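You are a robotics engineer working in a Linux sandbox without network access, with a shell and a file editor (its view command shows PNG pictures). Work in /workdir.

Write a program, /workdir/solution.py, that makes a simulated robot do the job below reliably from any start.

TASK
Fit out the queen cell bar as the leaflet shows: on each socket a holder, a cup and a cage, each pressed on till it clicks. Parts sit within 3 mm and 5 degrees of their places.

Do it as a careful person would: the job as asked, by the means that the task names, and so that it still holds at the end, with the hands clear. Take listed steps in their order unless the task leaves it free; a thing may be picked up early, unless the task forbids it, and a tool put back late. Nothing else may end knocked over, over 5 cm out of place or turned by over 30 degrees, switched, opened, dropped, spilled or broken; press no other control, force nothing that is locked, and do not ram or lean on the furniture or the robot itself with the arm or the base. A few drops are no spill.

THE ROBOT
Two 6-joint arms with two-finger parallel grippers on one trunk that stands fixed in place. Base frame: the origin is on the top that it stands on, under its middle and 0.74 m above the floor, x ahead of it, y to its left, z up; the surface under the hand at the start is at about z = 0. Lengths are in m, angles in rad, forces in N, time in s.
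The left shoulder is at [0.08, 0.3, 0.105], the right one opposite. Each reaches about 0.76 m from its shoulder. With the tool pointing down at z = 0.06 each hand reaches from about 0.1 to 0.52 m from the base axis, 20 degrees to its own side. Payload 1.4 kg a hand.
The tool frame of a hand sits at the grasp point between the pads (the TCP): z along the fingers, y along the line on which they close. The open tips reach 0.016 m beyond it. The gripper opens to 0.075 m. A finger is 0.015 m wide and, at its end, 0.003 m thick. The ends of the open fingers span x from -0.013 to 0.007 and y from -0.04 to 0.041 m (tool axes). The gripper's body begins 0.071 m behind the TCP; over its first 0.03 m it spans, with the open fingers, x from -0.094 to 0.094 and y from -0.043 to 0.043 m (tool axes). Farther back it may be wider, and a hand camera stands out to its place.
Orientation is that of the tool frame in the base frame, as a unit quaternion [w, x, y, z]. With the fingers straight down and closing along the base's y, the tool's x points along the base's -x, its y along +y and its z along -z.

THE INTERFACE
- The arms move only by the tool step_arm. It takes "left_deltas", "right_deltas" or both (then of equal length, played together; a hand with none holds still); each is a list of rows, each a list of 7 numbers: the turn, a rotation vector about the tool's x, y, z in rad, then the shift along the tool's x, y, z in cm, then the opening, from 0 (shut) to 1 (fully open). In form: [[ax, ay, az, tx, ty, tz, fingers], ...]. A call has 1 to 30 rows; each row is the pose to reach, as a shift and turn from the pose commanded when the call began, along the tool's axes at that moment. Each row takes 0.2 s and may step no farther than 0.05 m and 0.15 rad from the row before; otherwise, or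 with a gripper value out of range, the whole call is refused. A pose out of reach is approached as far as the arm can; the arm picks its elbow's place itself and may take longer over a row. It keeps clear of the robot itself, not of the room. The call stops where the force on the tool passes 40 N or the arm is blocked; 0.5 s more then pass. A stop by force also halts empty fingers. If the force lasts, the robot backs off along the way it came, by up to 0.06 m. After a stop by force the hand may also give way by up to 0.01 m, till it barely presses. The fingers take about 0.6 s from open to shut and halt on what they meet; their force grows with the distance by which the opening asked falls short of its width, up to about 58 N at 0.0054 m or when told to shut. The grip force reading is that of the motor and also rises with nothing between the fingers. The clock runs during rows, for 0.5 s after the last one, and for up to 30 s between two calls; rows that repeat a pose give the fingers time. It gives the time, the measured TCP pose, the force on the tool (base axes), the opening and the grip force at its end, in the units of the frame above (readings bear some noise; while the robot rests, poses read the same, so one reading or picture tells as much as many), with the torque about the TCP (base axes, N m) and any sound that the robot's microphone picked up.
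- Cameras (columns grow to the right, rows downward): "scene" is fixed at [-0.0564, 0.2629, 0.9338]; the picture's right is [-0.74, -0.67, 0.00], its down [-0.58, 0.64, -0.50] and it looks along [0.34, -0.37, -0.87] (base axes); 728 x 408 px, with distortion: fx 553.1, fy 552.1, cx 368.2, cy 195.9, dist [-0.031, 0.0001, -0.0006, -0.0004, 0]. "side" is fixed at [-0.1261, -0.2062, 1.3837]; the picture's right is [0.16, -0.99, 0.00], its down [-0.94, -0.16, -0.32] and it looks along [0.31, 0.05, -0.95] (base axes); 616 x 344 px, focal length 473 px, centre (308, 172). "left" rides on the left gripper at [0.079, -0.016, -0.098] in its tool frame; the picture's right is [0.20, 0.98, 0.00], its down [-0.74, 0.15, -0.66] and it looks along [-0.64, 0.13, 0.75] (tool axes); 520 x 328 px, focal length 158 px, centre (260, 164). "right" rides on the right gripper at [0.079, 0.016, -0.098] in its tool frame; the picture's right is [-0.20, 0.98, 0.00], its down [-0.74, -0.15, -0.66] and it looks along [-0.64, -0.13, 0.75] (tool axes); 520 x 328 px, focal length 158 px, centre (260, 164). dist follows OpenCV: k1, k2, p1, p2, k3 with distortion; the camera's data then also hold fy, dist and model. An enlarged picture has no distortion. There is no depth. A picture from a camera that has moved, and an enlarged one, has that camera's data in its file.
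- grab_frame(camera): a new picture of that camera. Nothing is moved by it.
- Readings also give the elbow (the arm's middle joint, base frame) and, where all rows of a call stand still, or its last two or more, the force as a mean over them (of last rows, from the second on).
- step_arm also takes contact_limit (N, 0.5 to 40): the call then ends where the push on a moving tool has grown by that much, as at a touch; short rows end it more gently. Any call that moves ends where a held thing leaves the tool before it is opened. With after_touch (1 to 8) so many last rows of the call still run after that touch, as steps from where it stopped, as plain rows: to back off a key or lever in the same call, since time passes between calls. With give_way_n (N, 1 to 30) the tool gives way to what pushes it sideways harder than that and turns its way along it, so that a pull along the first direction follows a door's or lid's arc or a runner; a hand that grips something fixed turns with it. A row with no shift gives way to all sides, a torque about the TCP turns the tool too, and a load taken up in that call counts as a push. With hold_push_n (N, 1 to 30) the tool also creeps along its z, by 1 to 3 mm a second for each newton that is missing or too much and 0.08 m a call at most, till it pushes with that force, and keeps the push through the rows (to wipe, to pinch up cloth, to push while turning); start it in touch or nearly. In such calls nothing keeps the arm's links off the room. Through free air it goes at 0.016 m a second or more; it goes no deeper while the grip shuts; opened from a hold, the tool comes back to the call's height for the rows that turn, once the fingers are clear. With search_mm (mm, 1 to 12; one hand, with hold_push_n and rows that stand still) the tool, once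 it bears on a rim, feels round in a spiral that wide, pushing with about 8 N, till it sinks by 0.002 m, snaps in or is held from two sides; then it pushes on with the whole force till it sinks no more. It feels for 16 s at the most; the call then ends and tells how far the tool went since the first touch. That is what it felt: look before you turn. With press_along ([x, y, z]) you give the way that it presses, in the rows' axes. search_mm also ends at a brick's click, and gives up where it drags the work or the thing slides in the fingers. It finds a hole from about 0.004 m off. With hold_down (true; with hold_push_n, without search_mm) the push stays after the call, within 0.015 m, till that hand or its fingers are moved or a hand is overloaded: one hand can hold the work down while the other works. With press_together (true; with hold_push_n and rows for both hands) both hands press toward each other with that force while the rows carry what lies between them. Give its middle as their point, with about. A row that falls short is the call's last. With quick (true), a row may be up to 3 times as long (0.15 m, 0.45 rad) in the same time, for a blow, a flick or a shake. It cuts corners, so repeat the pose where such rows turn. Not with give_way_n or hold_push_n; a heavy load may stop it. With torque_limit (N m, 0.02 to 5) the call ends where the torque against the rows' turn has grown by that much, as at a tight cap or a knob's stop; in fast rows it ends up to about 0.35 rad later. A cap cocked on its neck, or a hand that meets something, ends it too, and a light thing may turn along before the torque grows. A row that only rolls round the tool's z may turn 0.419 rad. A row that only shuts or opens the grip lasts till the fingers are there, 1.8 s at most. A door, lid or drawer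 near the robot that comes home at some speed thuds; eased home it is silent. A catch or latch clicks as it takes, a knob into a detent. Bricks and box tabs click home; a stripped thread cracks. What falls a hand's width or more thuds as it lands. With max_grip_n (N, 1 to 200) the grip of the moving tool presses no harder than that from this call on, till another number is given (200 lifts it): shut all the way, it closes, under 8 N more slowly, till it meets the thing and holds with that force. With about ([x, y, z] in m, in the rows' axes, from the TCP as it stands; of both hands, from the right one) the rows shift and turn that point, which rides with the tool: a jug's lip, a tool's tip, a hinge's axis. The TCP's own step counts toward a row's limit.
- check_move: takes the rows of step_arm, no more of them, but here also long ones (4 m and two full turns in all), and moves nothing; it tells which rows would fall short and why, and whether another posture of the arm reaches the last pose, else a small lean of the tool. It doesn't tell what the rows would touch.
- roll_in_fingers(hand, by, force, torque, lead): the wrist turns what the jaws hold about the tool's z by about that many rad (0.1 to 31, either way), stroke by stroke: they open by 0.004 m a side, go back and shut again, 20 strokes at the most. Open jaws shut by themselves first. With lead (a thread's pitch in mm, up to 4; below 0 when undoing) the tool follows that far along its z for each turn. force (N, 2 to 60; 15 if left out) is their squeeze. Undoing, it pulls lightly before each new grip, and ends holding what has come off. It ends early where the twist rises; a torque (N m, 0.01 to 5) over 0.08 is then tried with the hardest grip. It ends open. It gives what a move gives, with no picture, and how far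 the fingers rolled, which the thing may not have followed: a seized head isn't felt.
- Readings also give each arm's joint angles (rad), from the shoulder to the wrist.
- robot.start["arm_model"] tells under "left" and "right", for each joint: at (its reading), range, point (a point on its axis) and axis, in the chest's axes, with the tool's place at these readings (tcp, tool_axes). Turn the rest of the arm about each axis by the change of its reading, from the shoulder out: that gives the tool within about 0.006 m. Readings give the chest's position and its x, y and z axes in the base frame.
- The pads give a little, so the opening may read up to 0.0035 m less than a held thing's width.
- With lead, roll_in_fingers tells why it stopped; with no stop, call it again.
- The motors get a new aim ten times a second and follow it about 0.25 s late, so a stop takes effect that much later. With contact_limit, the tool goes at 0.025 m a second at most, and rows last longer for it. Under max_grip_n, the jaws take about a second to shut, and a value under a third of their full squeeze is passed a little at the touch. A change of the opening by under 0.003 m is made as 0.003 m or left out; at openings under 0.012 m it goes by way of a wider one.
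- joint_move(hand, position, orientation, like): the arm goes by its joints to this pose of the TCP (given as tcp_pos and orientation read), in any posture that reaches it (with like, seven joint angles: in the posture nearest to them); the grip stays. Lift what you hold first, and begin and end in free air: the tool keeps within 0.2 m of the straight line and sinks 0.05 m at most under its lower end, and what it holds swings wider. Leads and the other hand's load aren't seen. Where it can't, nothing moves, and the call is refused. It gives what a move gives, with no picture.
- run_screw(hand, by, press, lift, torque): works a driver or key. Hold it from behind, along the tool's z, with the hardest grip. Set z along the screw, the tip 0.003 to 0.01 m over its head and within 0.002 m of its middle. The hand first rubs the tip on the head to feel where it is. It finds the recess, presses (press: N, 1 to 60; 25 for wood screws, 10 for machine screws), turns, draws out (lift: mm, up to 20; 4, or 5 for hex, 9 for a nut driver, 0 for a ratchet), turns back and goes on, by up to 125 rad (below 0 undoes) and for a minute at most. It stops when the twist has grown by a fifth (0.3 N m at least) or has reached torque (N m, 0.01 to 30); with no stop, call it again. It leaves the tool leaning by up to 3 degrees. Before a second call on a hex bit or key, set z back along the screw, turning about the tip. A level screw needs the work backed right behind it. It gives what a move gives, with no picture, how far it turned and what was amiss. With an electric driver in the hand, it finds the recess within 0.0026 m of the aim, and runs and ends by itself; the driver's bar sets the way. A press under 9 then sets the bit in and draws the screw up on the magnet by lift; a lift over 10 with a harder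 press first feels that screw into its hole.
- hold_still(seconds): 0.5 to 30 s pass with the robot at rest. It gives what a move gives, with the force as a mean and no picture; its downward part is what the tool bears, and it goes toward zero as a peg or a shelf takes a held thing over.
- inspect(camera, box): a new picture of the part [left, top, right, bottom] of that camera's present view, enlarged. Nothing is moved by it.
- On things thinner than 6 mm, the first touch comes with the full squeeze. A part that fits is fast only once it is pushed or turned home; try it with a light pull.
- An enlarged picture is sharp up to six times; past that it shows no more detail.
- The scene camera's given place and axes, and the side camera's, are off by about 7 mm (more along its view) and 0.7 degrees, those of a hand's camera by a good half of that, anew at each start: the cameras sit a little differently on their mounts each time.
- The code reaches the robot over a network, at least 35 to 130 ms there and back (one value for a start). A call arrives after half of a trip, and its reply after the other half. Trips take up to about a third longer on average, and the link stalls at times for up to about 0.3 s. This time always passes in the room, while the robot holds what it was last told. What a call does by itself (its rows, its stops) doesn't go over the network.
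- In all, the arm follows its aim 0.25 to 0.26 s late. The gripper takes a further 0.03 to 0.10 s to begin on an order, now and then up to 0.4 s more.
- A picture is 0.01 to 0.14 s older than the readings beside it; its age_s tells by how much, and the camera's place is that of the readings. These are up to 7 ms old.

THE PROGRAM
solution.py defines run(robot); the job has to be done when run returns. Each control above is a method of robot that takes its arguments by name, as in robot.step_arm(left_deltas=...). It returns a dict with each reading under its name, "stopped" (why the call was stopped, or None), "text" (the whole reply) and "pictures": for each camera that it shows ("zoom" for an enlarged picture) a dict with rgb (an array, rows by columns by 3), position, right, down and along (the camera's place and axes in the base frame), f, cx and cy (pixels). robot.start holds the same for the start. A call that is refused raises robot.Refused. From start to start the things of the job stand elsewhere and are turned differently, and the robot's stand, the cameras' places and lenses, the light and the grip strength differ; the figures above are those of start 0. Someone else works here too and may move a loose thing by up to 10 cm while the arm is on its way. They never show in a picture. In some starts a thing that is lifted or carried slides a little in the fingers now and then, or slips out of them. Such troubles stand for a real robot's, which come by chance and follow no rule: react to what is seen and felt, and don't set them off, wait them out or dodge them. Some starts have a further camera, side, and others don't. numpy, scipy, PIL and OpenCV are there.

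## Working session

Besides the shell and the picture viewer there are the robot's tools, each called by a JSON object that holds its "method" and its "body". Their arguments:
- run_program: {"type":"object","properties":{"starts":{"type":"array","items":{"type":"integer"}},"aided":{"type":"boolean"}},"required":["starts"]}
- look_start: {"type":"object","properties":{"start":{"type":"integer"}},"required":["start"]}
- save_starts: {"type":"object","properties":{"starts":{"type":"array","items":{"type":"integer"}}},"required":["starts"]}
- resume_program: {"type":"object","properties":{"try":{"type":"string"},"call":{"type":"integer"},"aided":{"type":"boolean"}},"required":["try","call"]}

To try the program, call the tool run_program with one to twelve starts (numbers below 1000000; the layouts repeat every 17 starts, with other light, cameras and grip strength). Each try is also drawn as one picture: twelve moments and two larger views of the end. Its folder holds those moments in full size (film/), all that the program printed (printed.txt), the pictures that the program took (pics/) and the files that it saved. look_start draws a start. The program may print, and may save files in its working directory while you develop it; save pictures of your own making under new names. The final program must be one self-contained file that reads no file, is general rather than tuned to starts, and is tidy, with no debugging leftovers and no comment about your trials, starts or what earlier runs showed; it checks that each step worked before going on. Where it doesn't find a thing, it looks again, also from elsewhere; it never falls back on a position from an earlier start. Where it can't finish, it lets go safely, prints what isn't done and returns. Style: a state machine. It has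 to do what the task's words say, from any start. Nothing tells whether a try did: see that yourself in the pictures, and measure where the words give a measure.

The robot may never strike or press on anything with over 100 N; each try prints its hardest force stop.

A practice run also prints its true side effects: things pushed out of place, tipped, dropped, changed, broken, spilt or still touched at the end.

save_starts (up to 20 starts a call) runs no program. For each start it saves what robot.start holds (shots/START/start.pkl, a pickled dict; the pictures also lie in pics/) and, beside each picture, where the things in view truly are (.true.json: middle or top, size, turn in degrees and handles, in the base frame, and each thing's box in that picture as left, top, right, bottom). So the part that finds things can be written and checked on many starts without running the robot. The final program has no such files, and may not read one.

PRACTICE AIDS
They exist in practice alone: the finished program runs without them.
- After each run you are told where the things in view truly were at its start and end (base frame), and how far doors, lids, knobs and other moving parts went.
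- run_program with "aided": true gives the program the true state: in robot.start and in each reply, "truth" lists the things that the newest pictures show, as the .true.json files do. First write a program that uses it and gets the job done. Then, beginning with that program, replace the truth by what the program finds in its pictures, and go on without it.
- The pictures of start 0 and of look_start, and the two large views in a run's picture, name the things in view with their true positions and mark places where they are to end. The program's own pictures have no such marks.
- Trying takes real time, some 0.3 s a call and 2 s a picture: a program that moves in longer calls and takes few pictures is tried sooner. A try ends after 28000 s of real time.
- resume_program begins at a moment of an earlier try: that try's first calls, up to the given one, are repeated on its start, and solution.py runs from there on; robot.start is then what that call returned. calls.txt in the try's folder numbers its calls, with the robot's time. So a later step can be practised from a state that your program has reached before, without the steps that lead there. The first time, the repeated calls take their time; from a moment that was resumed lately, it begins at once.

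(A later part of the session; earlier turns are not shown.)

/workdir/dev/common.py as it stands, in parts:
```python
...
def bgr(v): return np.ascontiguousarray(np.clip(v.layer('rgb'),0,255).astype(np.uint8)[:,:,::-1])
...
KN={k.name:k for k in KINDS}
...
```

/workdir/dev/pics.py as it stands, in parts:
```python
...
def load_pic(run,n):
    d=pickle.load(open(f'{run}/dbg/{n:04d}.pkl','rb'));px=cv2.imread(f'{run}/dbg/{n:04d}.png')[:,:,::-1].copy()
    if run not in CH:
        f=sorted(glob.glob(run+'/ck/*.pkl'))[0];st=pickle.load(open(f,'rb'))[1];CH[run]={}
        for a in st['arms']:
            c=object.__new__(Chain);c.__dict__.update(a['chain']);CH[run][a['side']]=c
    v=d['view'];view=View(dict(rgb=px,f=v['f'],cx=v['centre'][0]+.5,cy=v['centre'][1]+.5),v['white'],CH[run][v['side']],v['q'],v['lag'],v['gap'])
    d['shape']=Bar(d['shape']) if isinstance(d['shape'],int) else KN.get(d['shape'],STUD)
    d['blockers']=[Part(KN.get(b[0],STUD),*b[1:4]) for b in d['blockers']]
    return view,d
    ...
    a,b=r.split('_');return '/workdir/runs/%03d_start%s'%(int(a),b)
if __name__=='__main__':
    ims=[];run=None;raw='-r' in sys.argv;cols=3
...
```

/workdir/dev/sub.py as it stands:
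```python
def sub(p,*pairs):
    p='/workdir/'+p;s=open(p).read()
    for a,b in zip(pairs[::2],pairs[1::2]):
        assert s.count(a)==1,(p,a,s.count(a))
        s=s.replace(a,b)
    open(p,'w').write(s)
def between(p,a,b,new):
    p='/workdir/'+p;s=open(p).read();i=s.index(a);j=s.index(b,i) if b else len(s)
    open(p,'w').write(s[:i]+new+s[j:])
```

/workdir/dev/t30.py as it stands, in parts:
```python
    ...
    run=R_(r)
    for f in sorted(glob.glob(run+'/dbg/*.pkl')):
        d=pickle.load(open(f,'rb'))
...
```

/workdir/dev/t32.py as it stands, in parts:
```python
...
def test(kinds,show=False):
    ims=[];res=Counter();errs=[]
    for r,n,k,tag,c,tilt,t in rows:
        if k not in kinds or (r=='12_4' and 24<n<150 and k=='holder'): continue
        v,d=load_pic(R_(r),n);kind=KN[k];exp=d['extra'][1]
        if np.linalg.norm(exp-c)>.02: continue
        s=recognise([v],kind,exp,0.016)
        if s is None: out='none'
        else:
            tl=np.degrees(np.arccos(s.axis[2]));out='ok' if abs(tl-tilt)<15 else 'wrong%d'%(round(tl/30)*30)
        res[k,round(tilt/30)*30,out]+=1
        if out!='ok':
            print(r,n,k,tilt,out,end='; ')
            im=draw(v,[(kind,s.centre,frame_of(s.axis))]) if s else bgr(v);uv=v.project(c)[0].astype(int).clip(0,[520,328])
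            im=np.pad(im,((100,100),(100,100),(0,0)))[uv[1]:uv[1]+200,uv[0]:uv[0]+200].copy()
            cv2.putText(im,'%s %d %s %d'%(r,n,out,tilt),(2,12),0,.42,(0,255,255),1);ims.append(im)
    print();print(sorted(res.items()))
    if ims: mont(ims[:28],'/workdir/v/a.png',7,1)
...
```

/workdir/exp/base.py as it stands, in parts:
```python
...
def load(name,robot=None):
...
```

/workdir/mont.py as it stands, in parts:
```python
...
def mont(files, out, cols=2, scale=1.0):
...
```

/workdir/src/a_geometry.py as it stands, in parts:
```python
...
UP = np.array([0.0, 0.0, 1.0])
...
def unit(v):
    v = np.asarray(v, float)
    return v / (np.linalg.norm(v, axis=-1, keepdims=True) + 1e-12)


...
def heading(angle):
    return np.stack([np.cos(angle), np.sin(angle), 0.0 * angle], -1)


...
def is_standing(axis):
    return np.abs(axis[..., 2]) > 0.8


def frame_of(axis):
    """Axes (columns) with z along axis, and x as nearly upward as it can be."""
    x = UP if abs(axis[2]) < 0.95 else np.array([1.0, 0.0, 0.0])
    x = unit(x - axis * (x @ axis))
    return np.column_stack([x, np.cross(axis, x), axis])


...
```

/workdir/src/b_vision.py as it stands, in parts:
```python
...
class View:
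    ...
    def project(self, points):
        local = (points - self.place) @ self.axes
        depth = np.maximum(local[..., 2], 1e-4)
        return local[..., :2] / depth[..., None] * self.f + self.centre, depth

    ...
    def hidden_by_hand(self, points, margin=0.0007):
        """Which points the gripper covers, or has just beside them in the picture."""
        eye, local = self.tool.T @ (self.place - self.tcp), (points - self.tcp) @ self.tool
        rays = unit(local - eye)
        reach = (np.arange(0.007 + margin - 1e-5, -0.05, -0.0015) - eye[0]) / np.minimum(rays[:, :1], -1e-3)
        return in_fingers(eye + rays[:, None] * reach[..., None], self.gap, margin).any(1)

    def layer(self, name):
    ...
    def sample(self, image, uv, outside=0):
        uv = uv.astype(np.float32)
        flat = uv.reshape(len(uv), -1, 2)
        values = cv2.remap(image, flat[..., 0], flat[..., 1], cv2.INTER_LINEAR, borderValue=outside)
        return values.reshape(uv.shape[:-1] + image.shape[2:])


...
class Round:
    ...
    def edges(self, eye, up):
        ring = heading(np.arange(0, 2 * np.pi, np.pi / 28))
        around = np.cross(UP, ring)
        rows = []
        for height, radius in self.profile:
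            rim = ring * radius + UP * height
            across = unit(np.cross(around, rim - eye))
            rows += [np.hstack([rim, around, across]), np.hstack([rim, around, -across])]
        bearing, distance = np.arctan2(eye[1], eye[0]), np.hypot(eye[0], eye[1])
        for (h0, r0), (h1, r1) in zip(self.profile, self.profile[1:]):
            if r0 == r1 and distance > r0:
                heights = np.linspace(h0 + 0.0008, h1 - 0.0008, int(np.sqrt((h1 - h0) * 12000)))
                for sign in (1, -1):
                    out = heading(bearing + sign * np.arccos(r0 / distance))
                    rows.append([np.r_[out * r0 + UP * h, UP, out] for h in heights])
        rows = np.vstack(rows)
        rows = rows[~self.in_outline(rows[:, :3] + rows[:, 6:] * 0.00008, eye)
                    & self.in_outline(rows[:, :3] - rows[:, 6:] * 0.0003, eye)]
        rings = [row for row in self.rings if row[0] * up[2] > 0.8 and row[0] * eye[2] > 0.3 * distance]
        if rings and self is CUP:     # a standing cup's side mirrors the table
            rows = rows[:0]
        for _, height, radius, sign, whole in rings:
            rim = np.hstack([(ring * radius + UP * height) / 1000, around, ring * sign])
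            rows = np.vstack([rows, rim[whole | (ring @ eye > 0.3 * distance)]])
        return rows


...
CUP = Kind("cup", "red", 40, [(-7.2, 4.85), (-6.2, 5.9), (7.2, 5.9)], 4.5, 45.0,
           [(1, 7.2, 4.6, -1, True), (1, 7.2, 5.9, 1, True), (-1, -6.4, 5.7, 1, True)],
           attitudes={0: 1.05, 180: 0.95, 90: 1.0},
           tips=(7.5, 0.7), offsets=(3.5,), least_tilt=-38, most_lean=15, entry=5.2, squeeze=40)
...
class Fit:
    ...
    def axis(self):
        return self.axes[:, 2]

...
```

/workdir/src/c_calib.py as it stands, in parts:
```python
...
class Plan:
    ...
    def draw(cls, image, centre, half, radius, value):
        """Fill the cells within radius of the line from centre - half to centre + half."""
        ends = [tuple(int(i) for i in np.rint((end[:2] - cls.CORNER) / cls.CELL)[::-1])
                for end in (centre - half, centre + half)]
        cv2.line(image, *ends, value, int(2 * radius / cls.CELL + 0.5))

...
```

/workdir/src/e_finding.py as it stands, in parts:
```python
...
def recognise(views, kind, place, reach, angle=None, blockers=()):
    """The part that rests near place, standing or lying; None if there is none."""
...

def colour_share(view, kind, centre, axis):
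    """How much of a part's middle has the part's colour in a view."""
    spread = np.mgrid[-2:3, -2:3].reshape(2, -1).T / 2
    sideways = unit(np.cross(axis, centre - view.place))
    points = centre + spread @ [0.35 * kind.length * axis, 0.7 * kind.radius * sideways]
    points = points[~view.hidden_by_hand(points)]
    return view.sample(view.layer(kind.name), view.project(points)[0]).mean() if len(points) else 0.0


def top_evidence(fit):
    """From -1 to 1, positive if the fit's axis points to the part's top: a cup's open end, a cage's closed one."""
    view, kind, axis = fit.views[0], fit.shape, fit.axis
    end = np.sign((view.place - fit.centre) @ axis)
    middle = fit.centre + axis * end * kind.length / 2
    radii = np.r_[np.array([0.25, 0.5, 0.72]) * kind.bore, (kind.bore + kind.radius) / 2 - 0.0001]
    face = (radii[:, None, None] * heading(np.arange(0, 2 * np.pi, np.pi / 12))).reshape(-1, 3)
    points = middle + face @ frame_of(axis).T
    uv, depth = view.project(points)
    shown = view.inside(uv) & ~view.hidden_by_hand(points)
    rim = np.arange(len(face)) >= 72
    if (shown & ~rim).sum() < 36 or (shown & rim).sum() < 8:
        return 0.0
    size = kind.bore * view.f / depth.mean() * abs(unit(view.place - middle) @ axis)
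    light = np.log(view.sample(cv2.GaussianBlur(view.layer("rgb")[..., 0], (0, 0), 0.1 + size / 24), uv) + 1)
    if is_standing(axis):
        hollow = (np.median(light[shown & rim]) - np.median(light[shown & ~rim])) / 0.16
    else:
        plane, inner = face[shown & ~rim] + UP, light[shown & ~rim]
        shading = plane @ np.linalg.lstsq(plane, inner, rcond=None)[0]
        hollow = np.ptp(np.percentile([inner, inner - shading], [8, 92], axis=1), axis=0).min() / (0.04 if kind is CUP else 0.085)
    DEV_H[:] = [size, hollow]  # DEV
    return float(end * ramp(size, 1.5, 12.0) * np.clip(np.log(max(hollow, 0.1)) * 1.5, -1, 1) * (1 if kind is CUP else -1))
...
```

View /workdir/v/a.png

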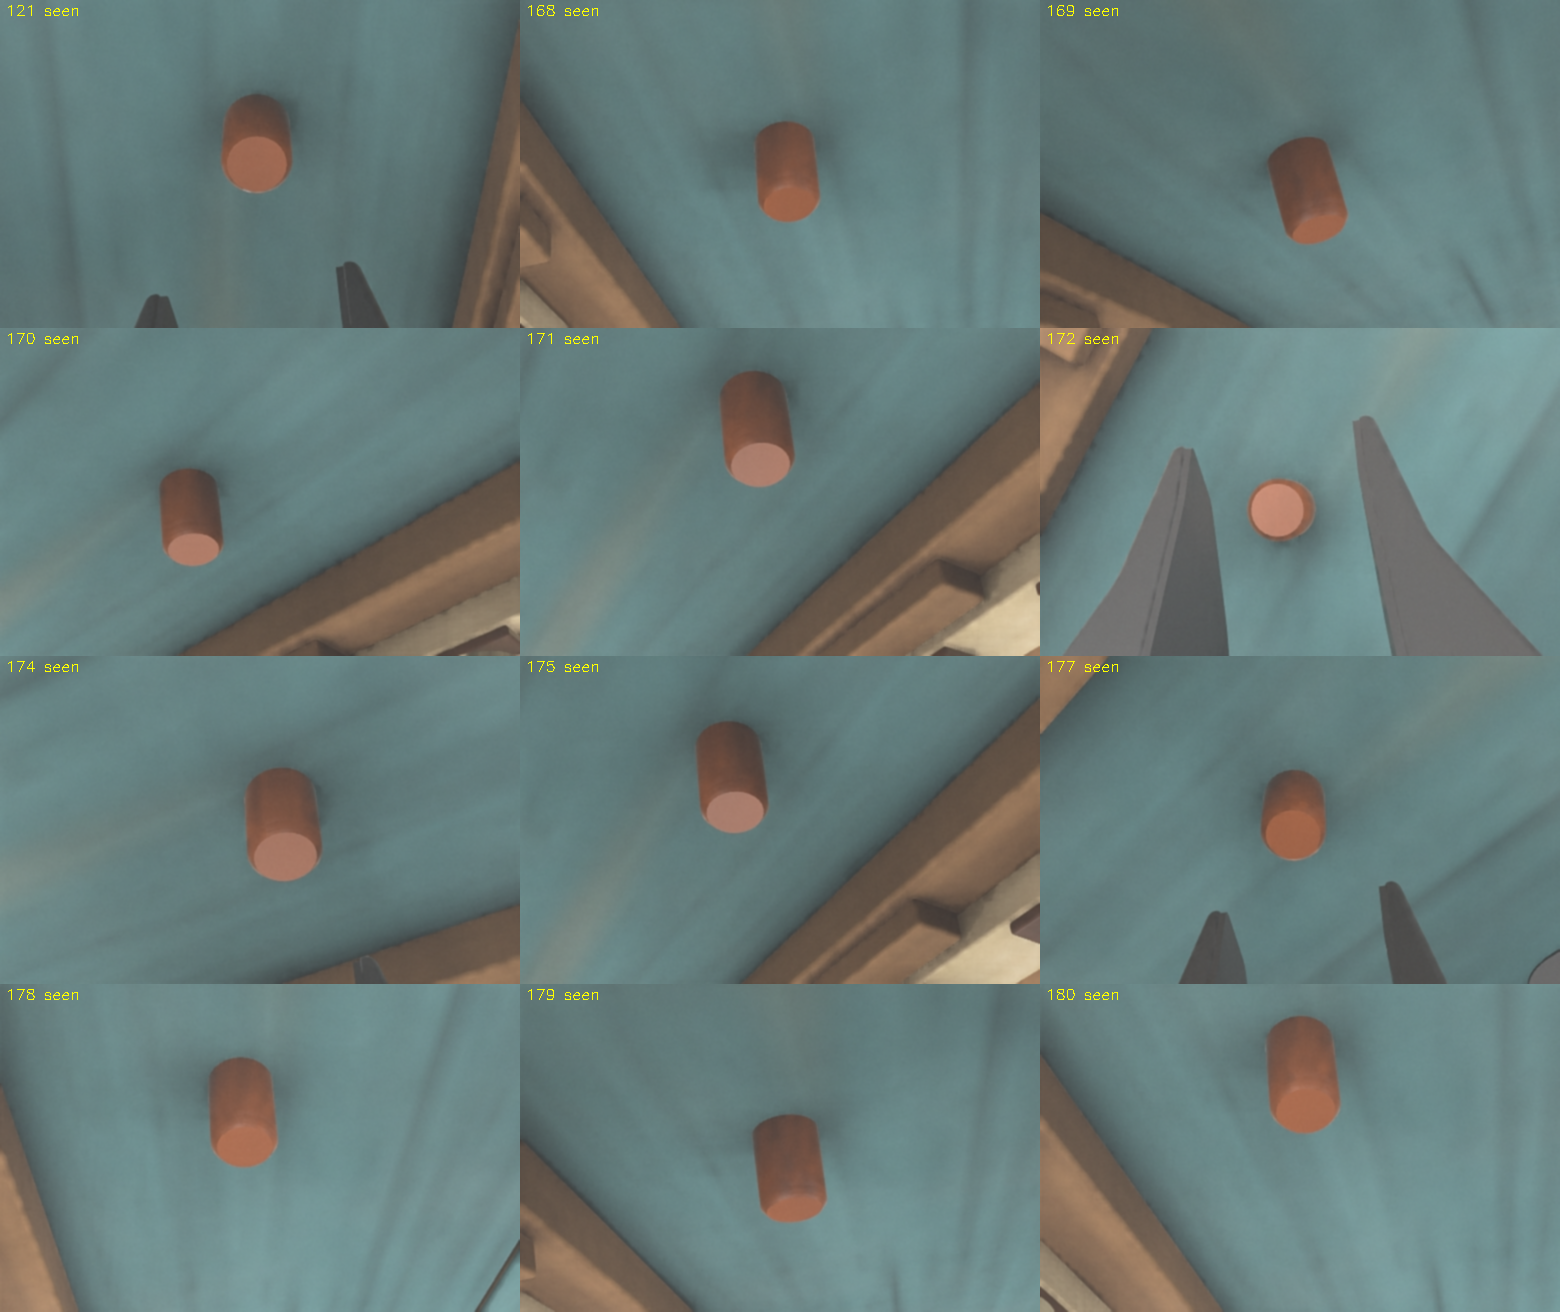

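```bash
cd /workdir/dev; cat > t47.py <<'EOF'
# recognition test on all logged approach pictures with truth
from pics import *
import os
def collect():
    rows=[]
    for run in sorted(glob.glob('/workdir/runs/0[12]*_start*')):
        if not glob.glob(run+'/ck/*.pkl'): continue
        for f in sorted(glob.glob(run+'/dbg/*.pkl')):
            d=pickle.load(open(f,'rb'))
            if d['tag'] not in('seen','UNSEEN') or not d.get('truth') or not d.get('extra'): continue
            T=[t for t in d['truth'] if t['name'].endswith(d['shape'])]
            if not T: continue
            exp=d['extra'][1]
            t=min(T,key=lambda t:np.linalg.norm(np.array(t['centre'])-d['offset']-exp))
            c=np.array(t['centre'])-d['offset']
            if np.linalg.norm(c-exp)<.02: rows.append((run,int(f[-8:-4]),d['shape'],c,t['tilt'],exp))
    pickle.dump(rows,open('appr2.pkl','wb'));return rows
def test(kinds,rows,only=None):
    ims=[];res=Counter();errs={}
    for run,n,k,c,tilt,exp in rows:
        if k not in kinds or (only is not None and round(tilt/30)*30 not in only): continue
        v,d=load_pic(run,n);kind=KN[k]
        s=recognise([v],kind,exp,0.016)
        if s is None: out='none'
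        else:
            tl=np.degrees(np.arccos(s.axis[2]));out='ok' if abs(tl-tilt)<15 else 'wrong%d'%(round(tl/30)*30)
            if out=='ok': errs.setdefault((k,round(tilt/30)*30),[]).append((s.centre-c)[2]*1e3)
        res[k,round(tilt/30)*30,out]+=1
        if out!='ok':
            r=run[-10:].replace('start','');print(r,n,k,tilt,out,end='; ')
            im=draw(v,[(kind,s.centre,frame_of(s.axis))]) if s else bgr(v);uv=v.project(c)[0].astype(int).clip(0,[520,328])
            im=np.pad(im,((100,100),(100,100),(0,0)))[uv[1]:uv[1]+200,uv[0]:uv[0]+200].copy()
            cv2.putText(im,'%s %d %s %d'%(r,n,out,tilt),(2,12),0,.42,(0,255,255),1);ims.append(im)
    print();print(sorted(res.items()));print({k:np.percentile(e,[5,50,95]) for k,e in errs.items()})
    if ims: mont(ims[:28],'/workdir/v/a.png',7,1)
if __name__=='__main__':
    rows=collect() if '-c' in sys.argv else pickle.load(open('appr2.pkl','rb'))
    print(Counter((r[2],round(r[4]/30)*30) for r in rows))
    test(sys.argv[1:],rows)
EOF
time python3 t47.py -c cup
```

```text
Counter({('cup', 90): 489, ('holder', 0): 185, ('cup', 180): 174, ('cup', 0): 149, ('cage', 0): 36, ('cage', 90): 31, ('holder', 120): 12, ('holder', 180): 3})
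017_0 418 cup 0 none; 017_4 400 cup 90 none; 017_4 473 cup 0 none; 017_7 262 cup 0 none; 017_7 293 cup 0 none; 017_7 298 cup 90 none; 021_1 161 cup 90 wrong180; 021_1 162 cup 90 none; 021_1 165 cup 90 wrong180; 021_1 166 cup 90 none; 021_1 167 cup 90 wrong180; 021_1 168 cup 90 none; 021_1 169 cup 90 wrong180; 021_1 171 cup 90 wrong180; 021_1 172 cup 90 none; 021_1 173 cup 90 wrong180; 021_1 174 cup 90 none; 021_1 175 cup 90 wrong180; 021_1 177 cup 90 wrong180; 021_1 179 cup 90 wrong180; 021_1 181 cup 90 wrong180; 021_1 183 cup 90 wrong180; 021_1 185 cup 90 wrong180; 021_1 186 cup 90 none; 021_1 194 cup 90 wrong180; 021_1 196 cup 90 wrong180; 021_1 198 cup 90 wrong180; 021_1 200 cup 90 wrong180; 021_1 202 cup 90 wrong180; 021_1 204 cup 90 wrong180; 021_1 219 cup 90 none; 021_1 220 cup 90 wrong180; 021_1 222 cup 90 wrong180; 021_1 223 cup 90 none; 021_1 224 cup 90 wrong180; 021_1 226 cup 90 wrong180; 021_1 228 cup 90 wrong180; 021_1 230 cup 90 wrong180; 021_1 232 cup 90 wrong180; 021_1 234 cup 90 wrong180; 021_1 236 cup 90 wrong180; 021_1 238 cup 90 none; 021_1 239 cup 90 wrong180; 021_1 241 cup 90 wrong180; 021_1 243 cup 90 wrong180; 021_1 245 cup 90 wrong180; 021_1 247 cup 90 wrong180; 021_1 249 cup 90 wrong180; 021_1 251 cup 90 wrong180; 021_1 253 cup 90 wrong180; 021_1 255 cup 90 wrong180; 021_1 257 cup 90 wrong180; 021_1 259 cup 90 wrong180; 021_1 261 cup 90 wrong180; 021_1 263 cup 90 wrong180; 021_1 265 cup 90 wrong180; 021_1 266 cup 90 none; 021_1 267 cup 90 wrong180; 021_1 269 cup 90 wrong180; 021_1 271 cup 90 wrong180; 021_1 273 cup 90 wrong180; 021_1 275 cup 90 wrong180; 021_1 277 cup 90 wrong180; 021_1 279 cup 90 wrong180; 021_1 281 cup 90 wrong180; 021_1 283 cup 90 wrong180; 021_1 285 cup 90 wrong180; 021_1 287 cup 90 wrong180; 021_1 289 cup 90 wrong180; 021_1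 291 cup 90 wrong180; 021_1 293 cup 90 wrong180; 021_1 295 cup 90 wrong180; 021_1 297 cup 90 wrong180; 021_1 299 cup 90 wrong180; 021_1 301 cup 90 wrong180; 021_1 303 cup 90 wrong180; 021_1 305 cup 90 wrong180; 021_1 307 cup 90 wrong180; 021_1 309 cup 90 wrong180; 021_1 311 cup 90 wrong180; 021_1 314 cup 90 wrong180; 021_1 316 cup 90 wrong180; 021_1 318 cup 90 wrong180; 021_1 320 cup 90 wrong180; 021_1 324 cup 90 wrong180; 021_1 326 cup 90 wrong180; 021_1 328 cup 90 wrong180; 021_1 330 cup 90 wrong180; 021_1 332 cup 90 wrong180; 021_1 334 cup 90 wrong180; 021_1 336 cup 90 wrong180; 021_1 338 cup 90 wrong180; 021_1 340 cup 90 wrong180; 021_1 342 cup 90 wrong180; 021_1 344 cup 90 wrong180; 021_2 168 cup 180 wrong90; 021_2 171 cup 180 wrong90; 021_2 173 cup 180 wrong90; 021_2 176 cup 180 wrong90; 021_2 178 cup 180 wrong90; 021_2 180 cup 180 wrong90; 021_2 182 cup 180 wrong90; 021_2 184 cup 180 wrong90; 021_2 185 cup 180 wrong90; 021_2 186 cup 180 wrong90; 021_2 332 cup 180 wrong90; 021_5 96 cup 90 none; 021_5 98 cup 90 none; 021_5 100 cup 90 none; 021_5 184 cup 90 none; 
[(('cup', 0, 'none'), 4), (('cup', 0, 'ok'), 145), (('cup', 90, 'none'), 16), (('cup', 90, 'ok'), 394), (('cup', 90, 'wrong180'), 79), (('cup', 180, 'ok'), 163), (('cup', 180, 'wrong90'), 11)]
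{('cup', 90): array([-1.96,  1.96,  4.96]), ('cup', 0): array([0.31, 1.31, 8.23]), ('cup', 180): array([-11.12, -10.6 ,  -9.07])}
real	2m44.830s
user	2m15.880s
sys	0m17.426s
```

View /workdir/v/a.png

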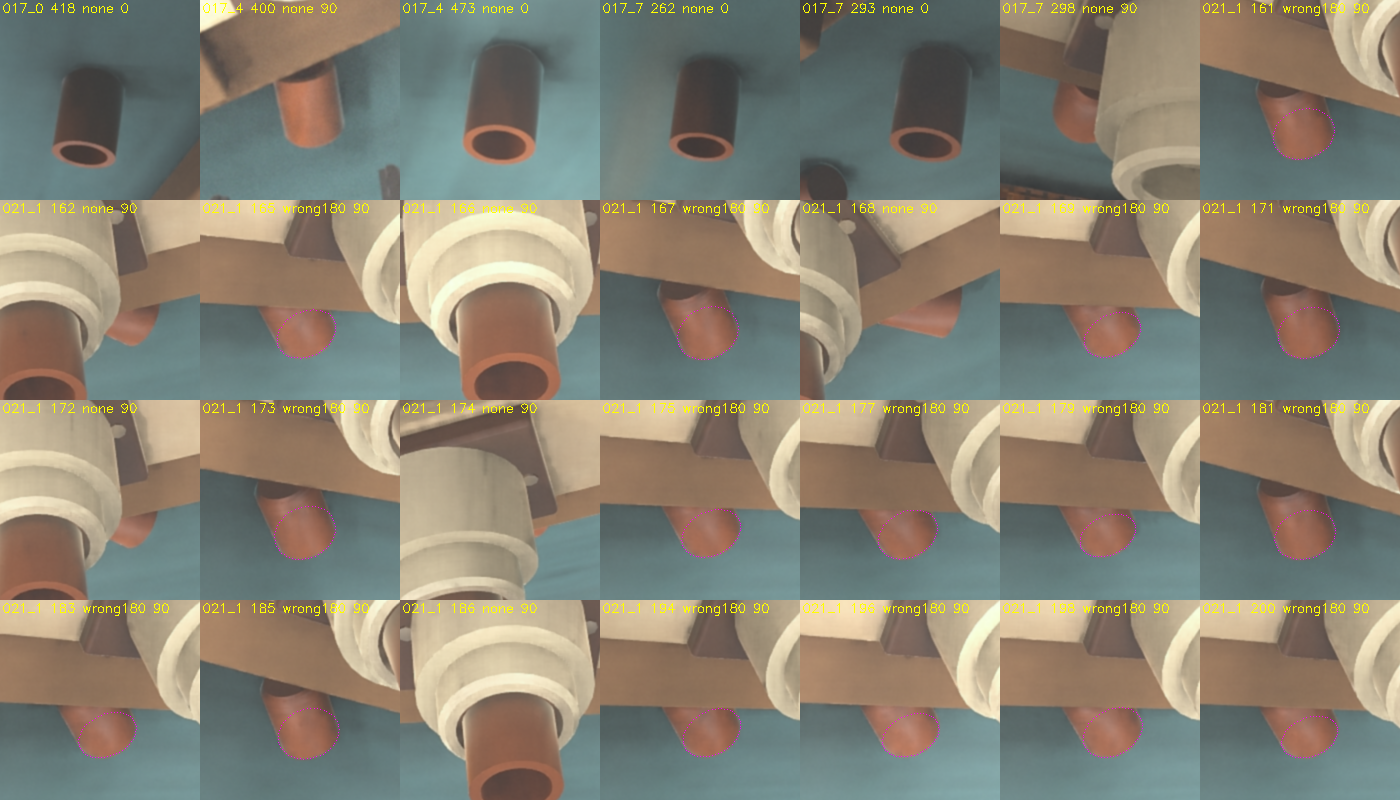

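```bash
cd /workdir; cat truth.py; python3 - <<'EOF'
import json,glob
f=glob.glob('/workdir/shots/1/pics/*side*.true.json')or glob.glob('/workdir/shots/1/pics/*scene*.true.json')
d=json.load(open(f[0]))
for t in (d if isinstance(d,list) else d.get('things',d)): print(t)
EOF
sed -n 1,60p src/a_geometry.py | grep -n "def \|^[A-Z]" ; grep -n -A8 "def finger_thickness\|def finger_back\|def in_fingers\|def tool_axes" src/a_geometry.py; cd dev; python3 pics.py 21_1 170 176 178 21_2 5 6 7 -r
```

```text
import json,glob
def things(s):
    out={}
    for f in sorted(glob.glob(f'/workdir/shots/{s}/pics/*.true.json')):
        for t in json.load(open(f))['things']:
            out[(t['name'],tuple(t['centre']))]=t
    return sorted(out.values(),key=lambda t:t['name'])
{'name': 'cup holder', 'centre': [0.233, 0.193, 0.008], 'size': [0.024, 0.024, 0.016], 'yaw': 73.0, 'tilt': 0, 'foot_top_z': [0.0, 0.017], 'box': [228, 169, 238, 178]}
{'name': 'queen cell cup', 'centre': [0.394, 0.077, 0.006], 'size': [0.012, 0.012, 0.014], 'yaw': -86.0, 'tilt': 90, 'foot_top_z': [0.0, 0.012], 'box': [311, 175, 318, 181]}
{'name': 'cell cage', 'centre': [0.284, -0.376, 0.012], 'size': [0.023, 0.023, 0.066], 'yaw': -176.0, 'tilt': 90, 'foot_top_z': [-0.002, 0.025], 'box': [381, 274, 423, 310]}
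{'name': 'cup holder', 'centre': [0.285, 0.069, 0.008], 'size': [0.024, 0.024, 0.016], 'yaw': -167.0, 'tilt': 0, 'foot_top_z': [0.0, 0.017]}
{'name': 'queen cell cup', 'centre': [0.523, 0.11, 0.006], 'size': [0.012, 0.012, 0.014], 'yaw': -114.0, 'tilt': 90, 'foot_top_z': [0.0, 0.012]}
{'name': 'cell cage', 'centre': [0.325, -0.029, 0.012], 'size': [0.023, 0.023, 0.066], 'yaw': -27.0, 'tilt': 90, 'foot_top_z': [-0.001, 0.024], 'box': [305, 188, 317, 210]}
{'name': 'cup holder', 'centre': [0.317, -0.156, 0.008], 'size': [0.024, 0.024, 0.016], 'yaw': -135.0, 'tilt': 0, 'foot_top_z': [0.0, 0.017], 'box': [334, 220, 347, 233]}
{'name': 'queen cell cup', 'centre': [0.41, -0.119, 0.006], 'size': [0.012, 0.012, 0.014], 'yaw': 104.0, 'tilt': 90, 'foot_top_z': [0.0, 0.012], 'box': [364, 205, 373, 213]}
{'name': 'cell cage', 'centre': [0.417, -0.4, 0.012], 'size': [0.023, 0.023, 0.066], 'yaw': 41.0, 'tilt': 90, 'foot_top_z': [-0.001, 0.024], 'box': [454, 264, 500, 286]}
{'name': 'cup holder', 'centre': [0.346, 0.067, 0.008], 'size': [0.024, 0.024, 0.016], 'yaw': -73.0, 'tilt': 0, 'foot_top_z': [0.0, 0.017]}
{'name': 'queen cell cup', 'centre': [0.275, -0.175, 0.006], 'size': [0.012, 0.012, 0.014], 'yaw': -142.0, 'tilt': 90, 'foot_top_z': [0.0, 0.012], 'box': [324, 232, 331, 239]}
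{'name': 'cell cage', 'centre': [0.286, -0.296, 0.033], 'size': [0.023, 0.023, 0.066], 'yaw': -75.0, 'tilt': 0, 'foot_top_z': [0.0, 0.066], 'box': [363, 233, 380, 275]}
{'name': 'cup holder', 'centre': [0.454, -0.12, 0.008], 'size': [0.024, 0.024, 0.016], 'yaw': 99.0, 'tilt': 0, 'foot_top_z': [0.0, 0.017], 'box': [380, 198, 392, 210]}
{'name': 'queen cell cup', 'centre': [0.397, -0.169, 0.006], 'size': [0.012, 0.012, 0.014], 'yaw': 179.0, 'tilt': 90, 'foot_top_z': [0.0, 0.012], 'box': [374, 217, 383, 224]}
{'name': 'cell cage', 'centre': [0.284, -0.242, 0.011], 'size': [0.023, 0.023, 0.066], 'yaw': -167.0, 'tilt': 90, 'foot_top_z': [-0.004, 0.027], 'box': [333, 237, 369, 264]}
{'name': 'leaflet', 'centre': [0.601, -0.235, 0.133], 'size': [0.42, 0.193, 0.265], 'yaw': -96.0, 'tilt': 0, 'foot_top_z': [0.0, 0.265], 'box': [383, 66, 616, 279]}
11:UP = np.array([0.0, 0.0, 1.0])
12:TOOL_DOWN = np.diag([-1.0, 1.0, -1.0])
13:RANDOM = np.random.default_rng(1)
18:def unit(v):
23:def skew(v):
27:def rot(v):
32:def rotvec(R):
36:def heading(angle):
40:def wrapped(angle):
44:def angle_between(a, b):
48:def turn_onto(a, b):
53:def is_standing(axis):
57:def frame_of(axis):
80:def tool_axes(bearing, tilt):
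81-    """A downward tool whose camera lies toward bearing; a positive tilt lowers the camera."""
82-    return spun(np.asarray(bearing) - np.pi, 2) @ spun(-np.asarray(tilt), 1) @ TOOL_DOWN
83-
84-
85-class Chain:
86-    """One arm's kinematics, and the model of where it truly is at given readings.
87-
88-    The arm turns about the vertical, pitches at shoulder, elbow and wrist, then leans and rolls
--
206:def finger_back(z):
207-    return np.interp(z, [-0.064, -0.053, -0.026, 0.0165], [-0.097, -0.07, -0.046, -0.005])
208-
209-
210:def finger_thickness(z):
211-    return np.interp(z, [-0.064, -0.036, -0.0103, 0.015], [0.025, 0.018, 0.00765, 0.00326])
212-
213-
214:def in_fingers(points, gap, margin):
215-    """Which points (tool frame) lie in the fingers or in the body behind them."""
216-    x, y, z = points[..., 0], np.abs(points[..., 1]), points[..., 2]
217-    finger = ((z < 0.0165 + margin) & (x > finger_back(z) - 1.4 * margin) & (y > gap / 2 - margin)
218-              & (y < gap / 2 + finger_thickness(z) + margin))
219-    return (x < 0.007 + margin) & (z > -0.2) & (finger | ((z < -0.06) & (y < 0.05)))
```

View /workdir/v/a.png

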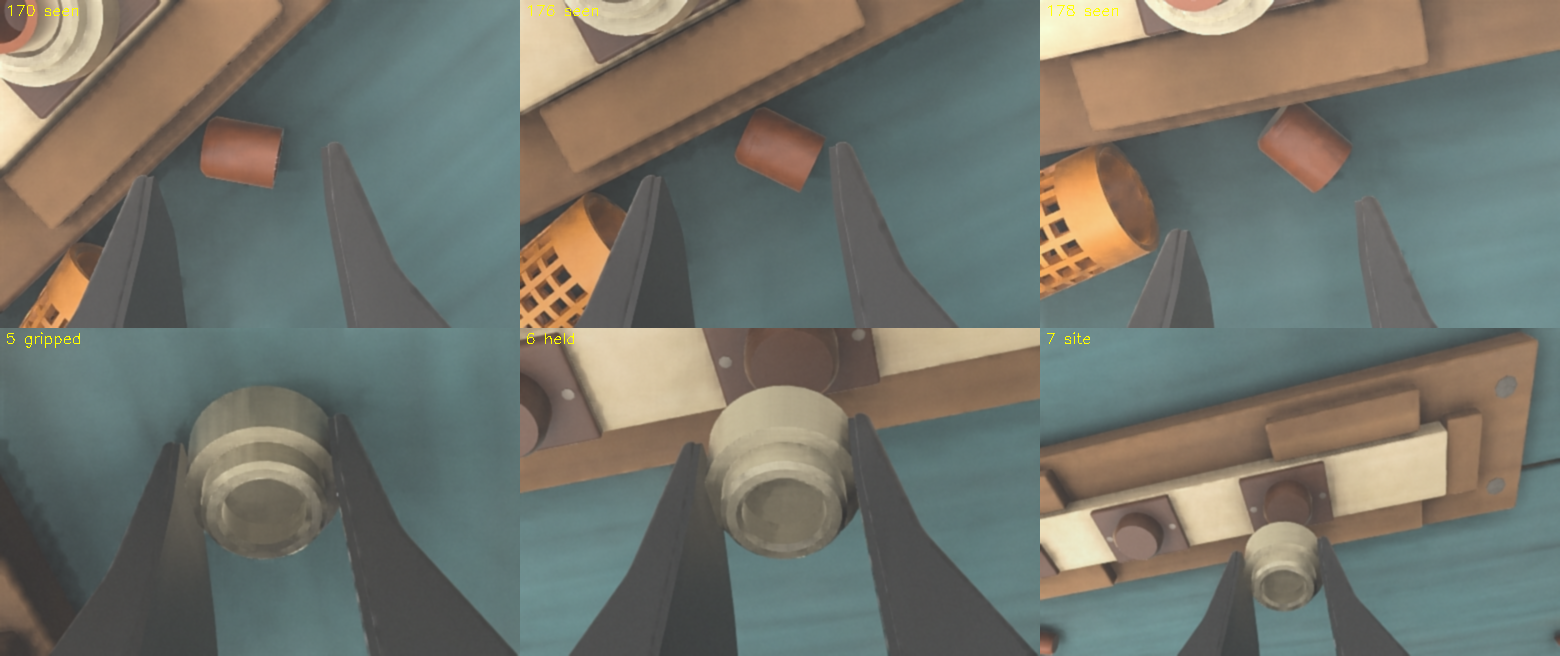

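```bash
cd /workdir; rm -rf src_bak3; cp -r src src_bak3; cd dev; python3 - <<'EOF'
from sub import *
sub('/workdir/src/b_vision.py',
"""        if rings and self is CUP:     # a standing cup's side mirrors the table""",
"""        if len(rings) > 1 and self is CUP:     # an upright cup's rim shows better than its glossy side""",
"(-1, -6.4, 5.7, 1, True)]","(-1, -7.2, 4.85, 1, False)]")
between('/workdir/src/e_finding.py','def colour_share','def top_evidence','''def colour_share(view, kind, centre, axis):
    """How much of a part's side, or of its upper rim, has the part's colour in a view."""
    spread = np.mgrid[-2:3, -2:3].reshape(2, -1).T / 2
    sideways = unit(np.cross(axis, centre - view.place))
    patches = [centre + spread @ [0.35 * kind.length * axis, 0.7 * kind.radius * sideways]]
    if is_standing(axis):
        patches.append(centre + UP * kind.length / 2 + heading(np.arange(12) * np.pi / 6) * (kind.bore + 0.0005))
    patches = [points[~view.hidden_by_hand(points)] for points in patches]
    return max(view.sample(view.layer(kind.name), view.project(points)[0]).mean() if len(points) else 0.0
               for points in patches)


''')
EOF
cat sub.py; sed -n '/def colour_share/,/def top_ev/p' ../src/e_finding.py | tail -5
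python3 - <<'EOF'
import pickle,random
rows=pickle.load(open('/workdir/dev/appr2.pkl','rb'))
# thin out the repeats of the two loops
out=[r for r in rows if not((r[0].endswith('021_start1') and r[1]>200 and r[1]%10>1) or (r[0].endswith('021_start2') and r[1]>195 and r[1]%10>0))]
print(len(rows),len(out));pickle.dump(out,open('/workdir/dev/appr2.pkl','wb'))
EOF
time python3 t47.py cup | cut -c1-1500
```

```text
def sub(p,*pairs):
    p='/workdir/'+p;s=open(p).read()
    for a,b in zip(pairs[::2],pairs[1::2]):
        assert s.count(a)==1,(p,a,s.count(a))
        s=s.replace(a,b)
    open(p,'w').write(s)
def between(p,a,b,new):
    p='/workdir/'+p;s=open(p).read();i=s.index(a);j=s.index(b,i) if b else len(s)
    open(p,'w').write(s[:i]+new+s[j:])
    points = points[~view.hidden_by_hand(points)]
    return view.sample(view.layer(kind.name), view.project(points)[0]).mean() if len(points) else 0.0


def top_evidence(fit):
1079 838
Counter({('cup', 90): 383, ('holder', 0): 185, ('cup', 0): 149, ('cup', 180): 39, ('cage', 0): 36, ('cage', 90): 31, ('holder', 120): 12, ('holder', 180): 3})
017_0 418 cup 0 none; 017_4 400 cup 90 none; 017_4 473 cup 0 none; 017_7 262 cup 0 none; 017_7 293 cup 0 none; 017_7 298 cup 90 none; 021_1 161 cup 90 wrong180; 021_1 162 cup 90 none; 021_1 165 cup 90 wrong180; 021_1 166 cup 90 none; 021_1 167 cup 90 wrong180; 021_1 168 cup 90 none; 021_1 169 cup 90 wrong180; 021_1 171 cup 90 wrong180; 021_1 172 cup 90 none; 021_1 173 cup 90 wrong180; 021_1 174 cup 90 none; 021_1 175 cup 90 wrong180; 021_1 177 cup 90 wrong180; 021_1 179 cup 90 wrong180; 021_1 181 cup 90 wrong180; 021_1 183 cup 90 wrong180; 021_1 185 cup 90 wrong180; 021_1 186 cup 90 none; 021_1 194 cup 90 wrong180; 021_1 196 cup 90 wrong180; 021_1 198 cup 90 wrong180; 021_1 200 cup 90 wrong180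; 021_1 220 cup 90 wrong180; 021_1 230 cup 90 wrong180; 021_1 241 cup 90 wrong180; 021_1 251 cup 90 wrong180; 021_1 261 cup 90 wrong180; 021_1 271 cup 90 wrong180; 021_1 281 cup 90 wrong180; 021_1 291 cup 90 wrong180; 021_1 301 cup 90 wrong180; 021_1 311 cup 90 wrong180; 021_1 320 cup 90 wrong180; 021_1 330 cup 90 wrong180; 021_1 340 cup 90 wrong180; 021_2 168 cup 180 wrong90; 021_2 171 cup 180 wrong90; 021_2 173 cup 180 wrong90; 021_2 176 cup 180 wrong90; 021_2 178 cup 180 wrong90; 021_2 180 cup 180 wrong90; 021_2 182 cup 180 wrong90; 021_2 184 cup 180 wrong90; 021_2 185 cup 180 wrong90; 021_2 186 cup 180 wrong90; 021_5 96 cup 90 none; 021_5 98 cup 90 none; 021_5 100 cup 90 none; 021_5 184 cup 90 none; 
[(('cup', 0, 'none'), 4), (('cup', 0, 'ok'), 145), (('cup', 90, 'none'), 12), (('cup', 90, 'ok'), 342), (('cup', 90, 'wrong180'), 29), (('cup', 180, 'ok'), 29), (('cup', 180, 'wrong90'), 10)]
{('cup', 90): array([-2.06,  1.95,  4.96]), ('cup', 0): array([0.31, 1.31, 8.23]), ('cup', 180): array([-11.24, -10.36,   3.67])}Traceback (most recent call last):
  File "<stdin>", line 2, in <module>
  File "/workdir/dev/sub.py", line 2, in sub
    p='/workdir/'+p;s=open(p).read()
                      ~~~~^^^
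FileNotFoundError: [Errno 2] No such file or directory: '/workdir//workdir/src/b_vision.py'

real	1m41.507s
user	1m40.918s
sys	0m12.674s
```

View /workdir/v/a.png

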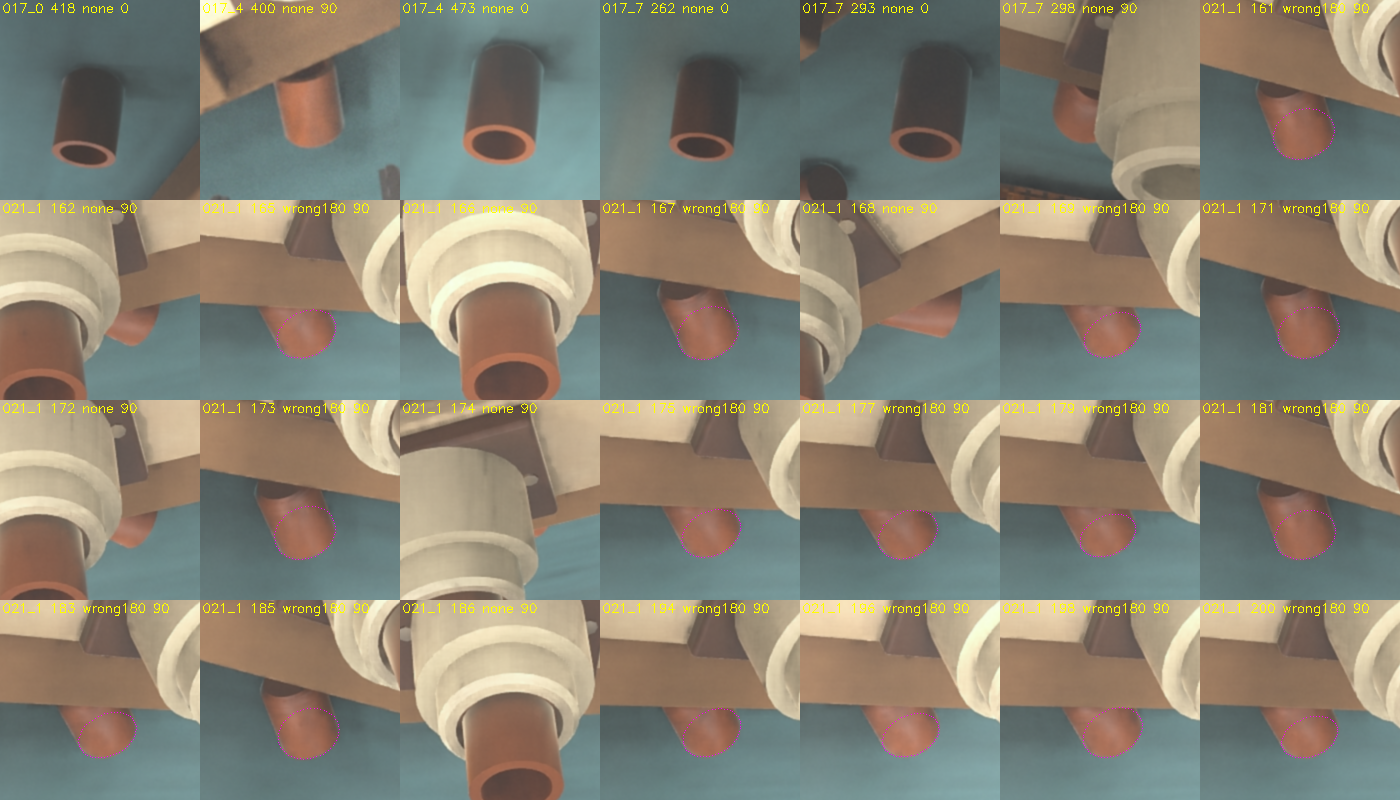

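```bash
cd /workdir/dev; python3 - <<'EOF'
from sub import *
sub('src/b_vision.py',
"""        if rings and self is CUP:     # a standing cup's side mirrors the table""",
"""        if len(rings) > 1 and self is CUP:     # an upright cup's rim shows better than its glossy side""",
"(-1, -6.4, 5.7, 1, True)]","(-1, -7.2, 4.85, 1, False)]")
between('src/e_finding.py','def colour_share','def top_evidence','''def colour_share(view, kind, centre, axis):
    """How much of a part's side, or of its upper rim, has the part's colour in a view."""
    spread = np.mgrid[-2:3, -2:3].reshape(2, -1).T / 2
    sideways = unit(np.cross(axis, centre - view.place))
    patches = [centre + spread @ [0.35 * kind.length * axis, 0.7 * kind.radius * sideways]]
    if is_standing(axis):
        patches.append(centre + UP * kind.length / 2 + heading(np.arange(12) * np.pi / 6) * (kind.bore + 0.0005))
    patches = [points[~view.hidden_by_hand(points)] for points in patches]
    return max(view.sample(view.layer(kind.name), view.project(points)[0]).mean() if len(points) else 0.0
               for points in patches)


''')
EOF
time python3 t47.py cup | cut -c1-900
```

```text
Counter({('cup', 90): 383, ('holder', 0): 185, ('cup', 0): 149, ('cup', 180): 39, ('cage', 0): 36, ('cage', 90): 31, ('holder', 120): 12, ('holder', 180): 3})
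017_4 400 cup 90 none; 017_7 298 cup 90 none; 021_1 162 cup 90 none; 021_1 165 cup 90 none; 021_1 166 cup 90 none; 021_1 168 cup 90 none; 021_1 169 cup 90 none; 021_1 172 cup 90 none; 021_1 174 cup 90 none; 021_1 175 cup 90 none; 021_1 177 cup 90 none; 021_1 179 cup 90 none; 021_1 183 cup 90 none; 021_1 186 cup 90 none; 021_1 194 cup 90 none; 021_1 196 cup 90 none; 021_1 198 cup 90 none; 021_1 200 cup 90 none; 021_1 230 cup 90 none; 021_1 241 cup 90 none; 021_1 251 cup 90 none; 021_1 261 cup 90 none; 021_1 271 cup 90 none; 021_1 291 cup 90 none; 021_1 301 cup 90 none; 021_1 311 cup 90 none; 021_1 320 cup 90 none; 021_1 330 cup 90 none; 021_2 168 cup 180 wrong90; 021_2 170 cup 180 wrong90; 021_2 171 cup 180 wrong90; 021_2 173 cup 180 wrong90; 021_2 175 cup 180 wrong90; 021_2 178 cup 180 wrong90; 021_2 180 cup 180 wrong90; 021_2 182 cup 180 wrong90; 021_2 184 cup 180 wrong90; 021_2 194 cup
[(('cup', 0, 'ok'), 149), (('cup', 90, 'none'), 32), (('cup', 90, 'ok'), 351), (('cup', 180, 'ok'), 21), (('cup', 180, 'wrong90'), 18)]
{('cup', 90): array([-2.04,  1.92,  4.96]), ('cup', 0): array([0.06, 1.2 , 3.9 ]), ('cup', 180): array([0.45, 1.31, 3.54])}
real	1m56.320s
user	1m49.222s
sys	0m15.508s
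```

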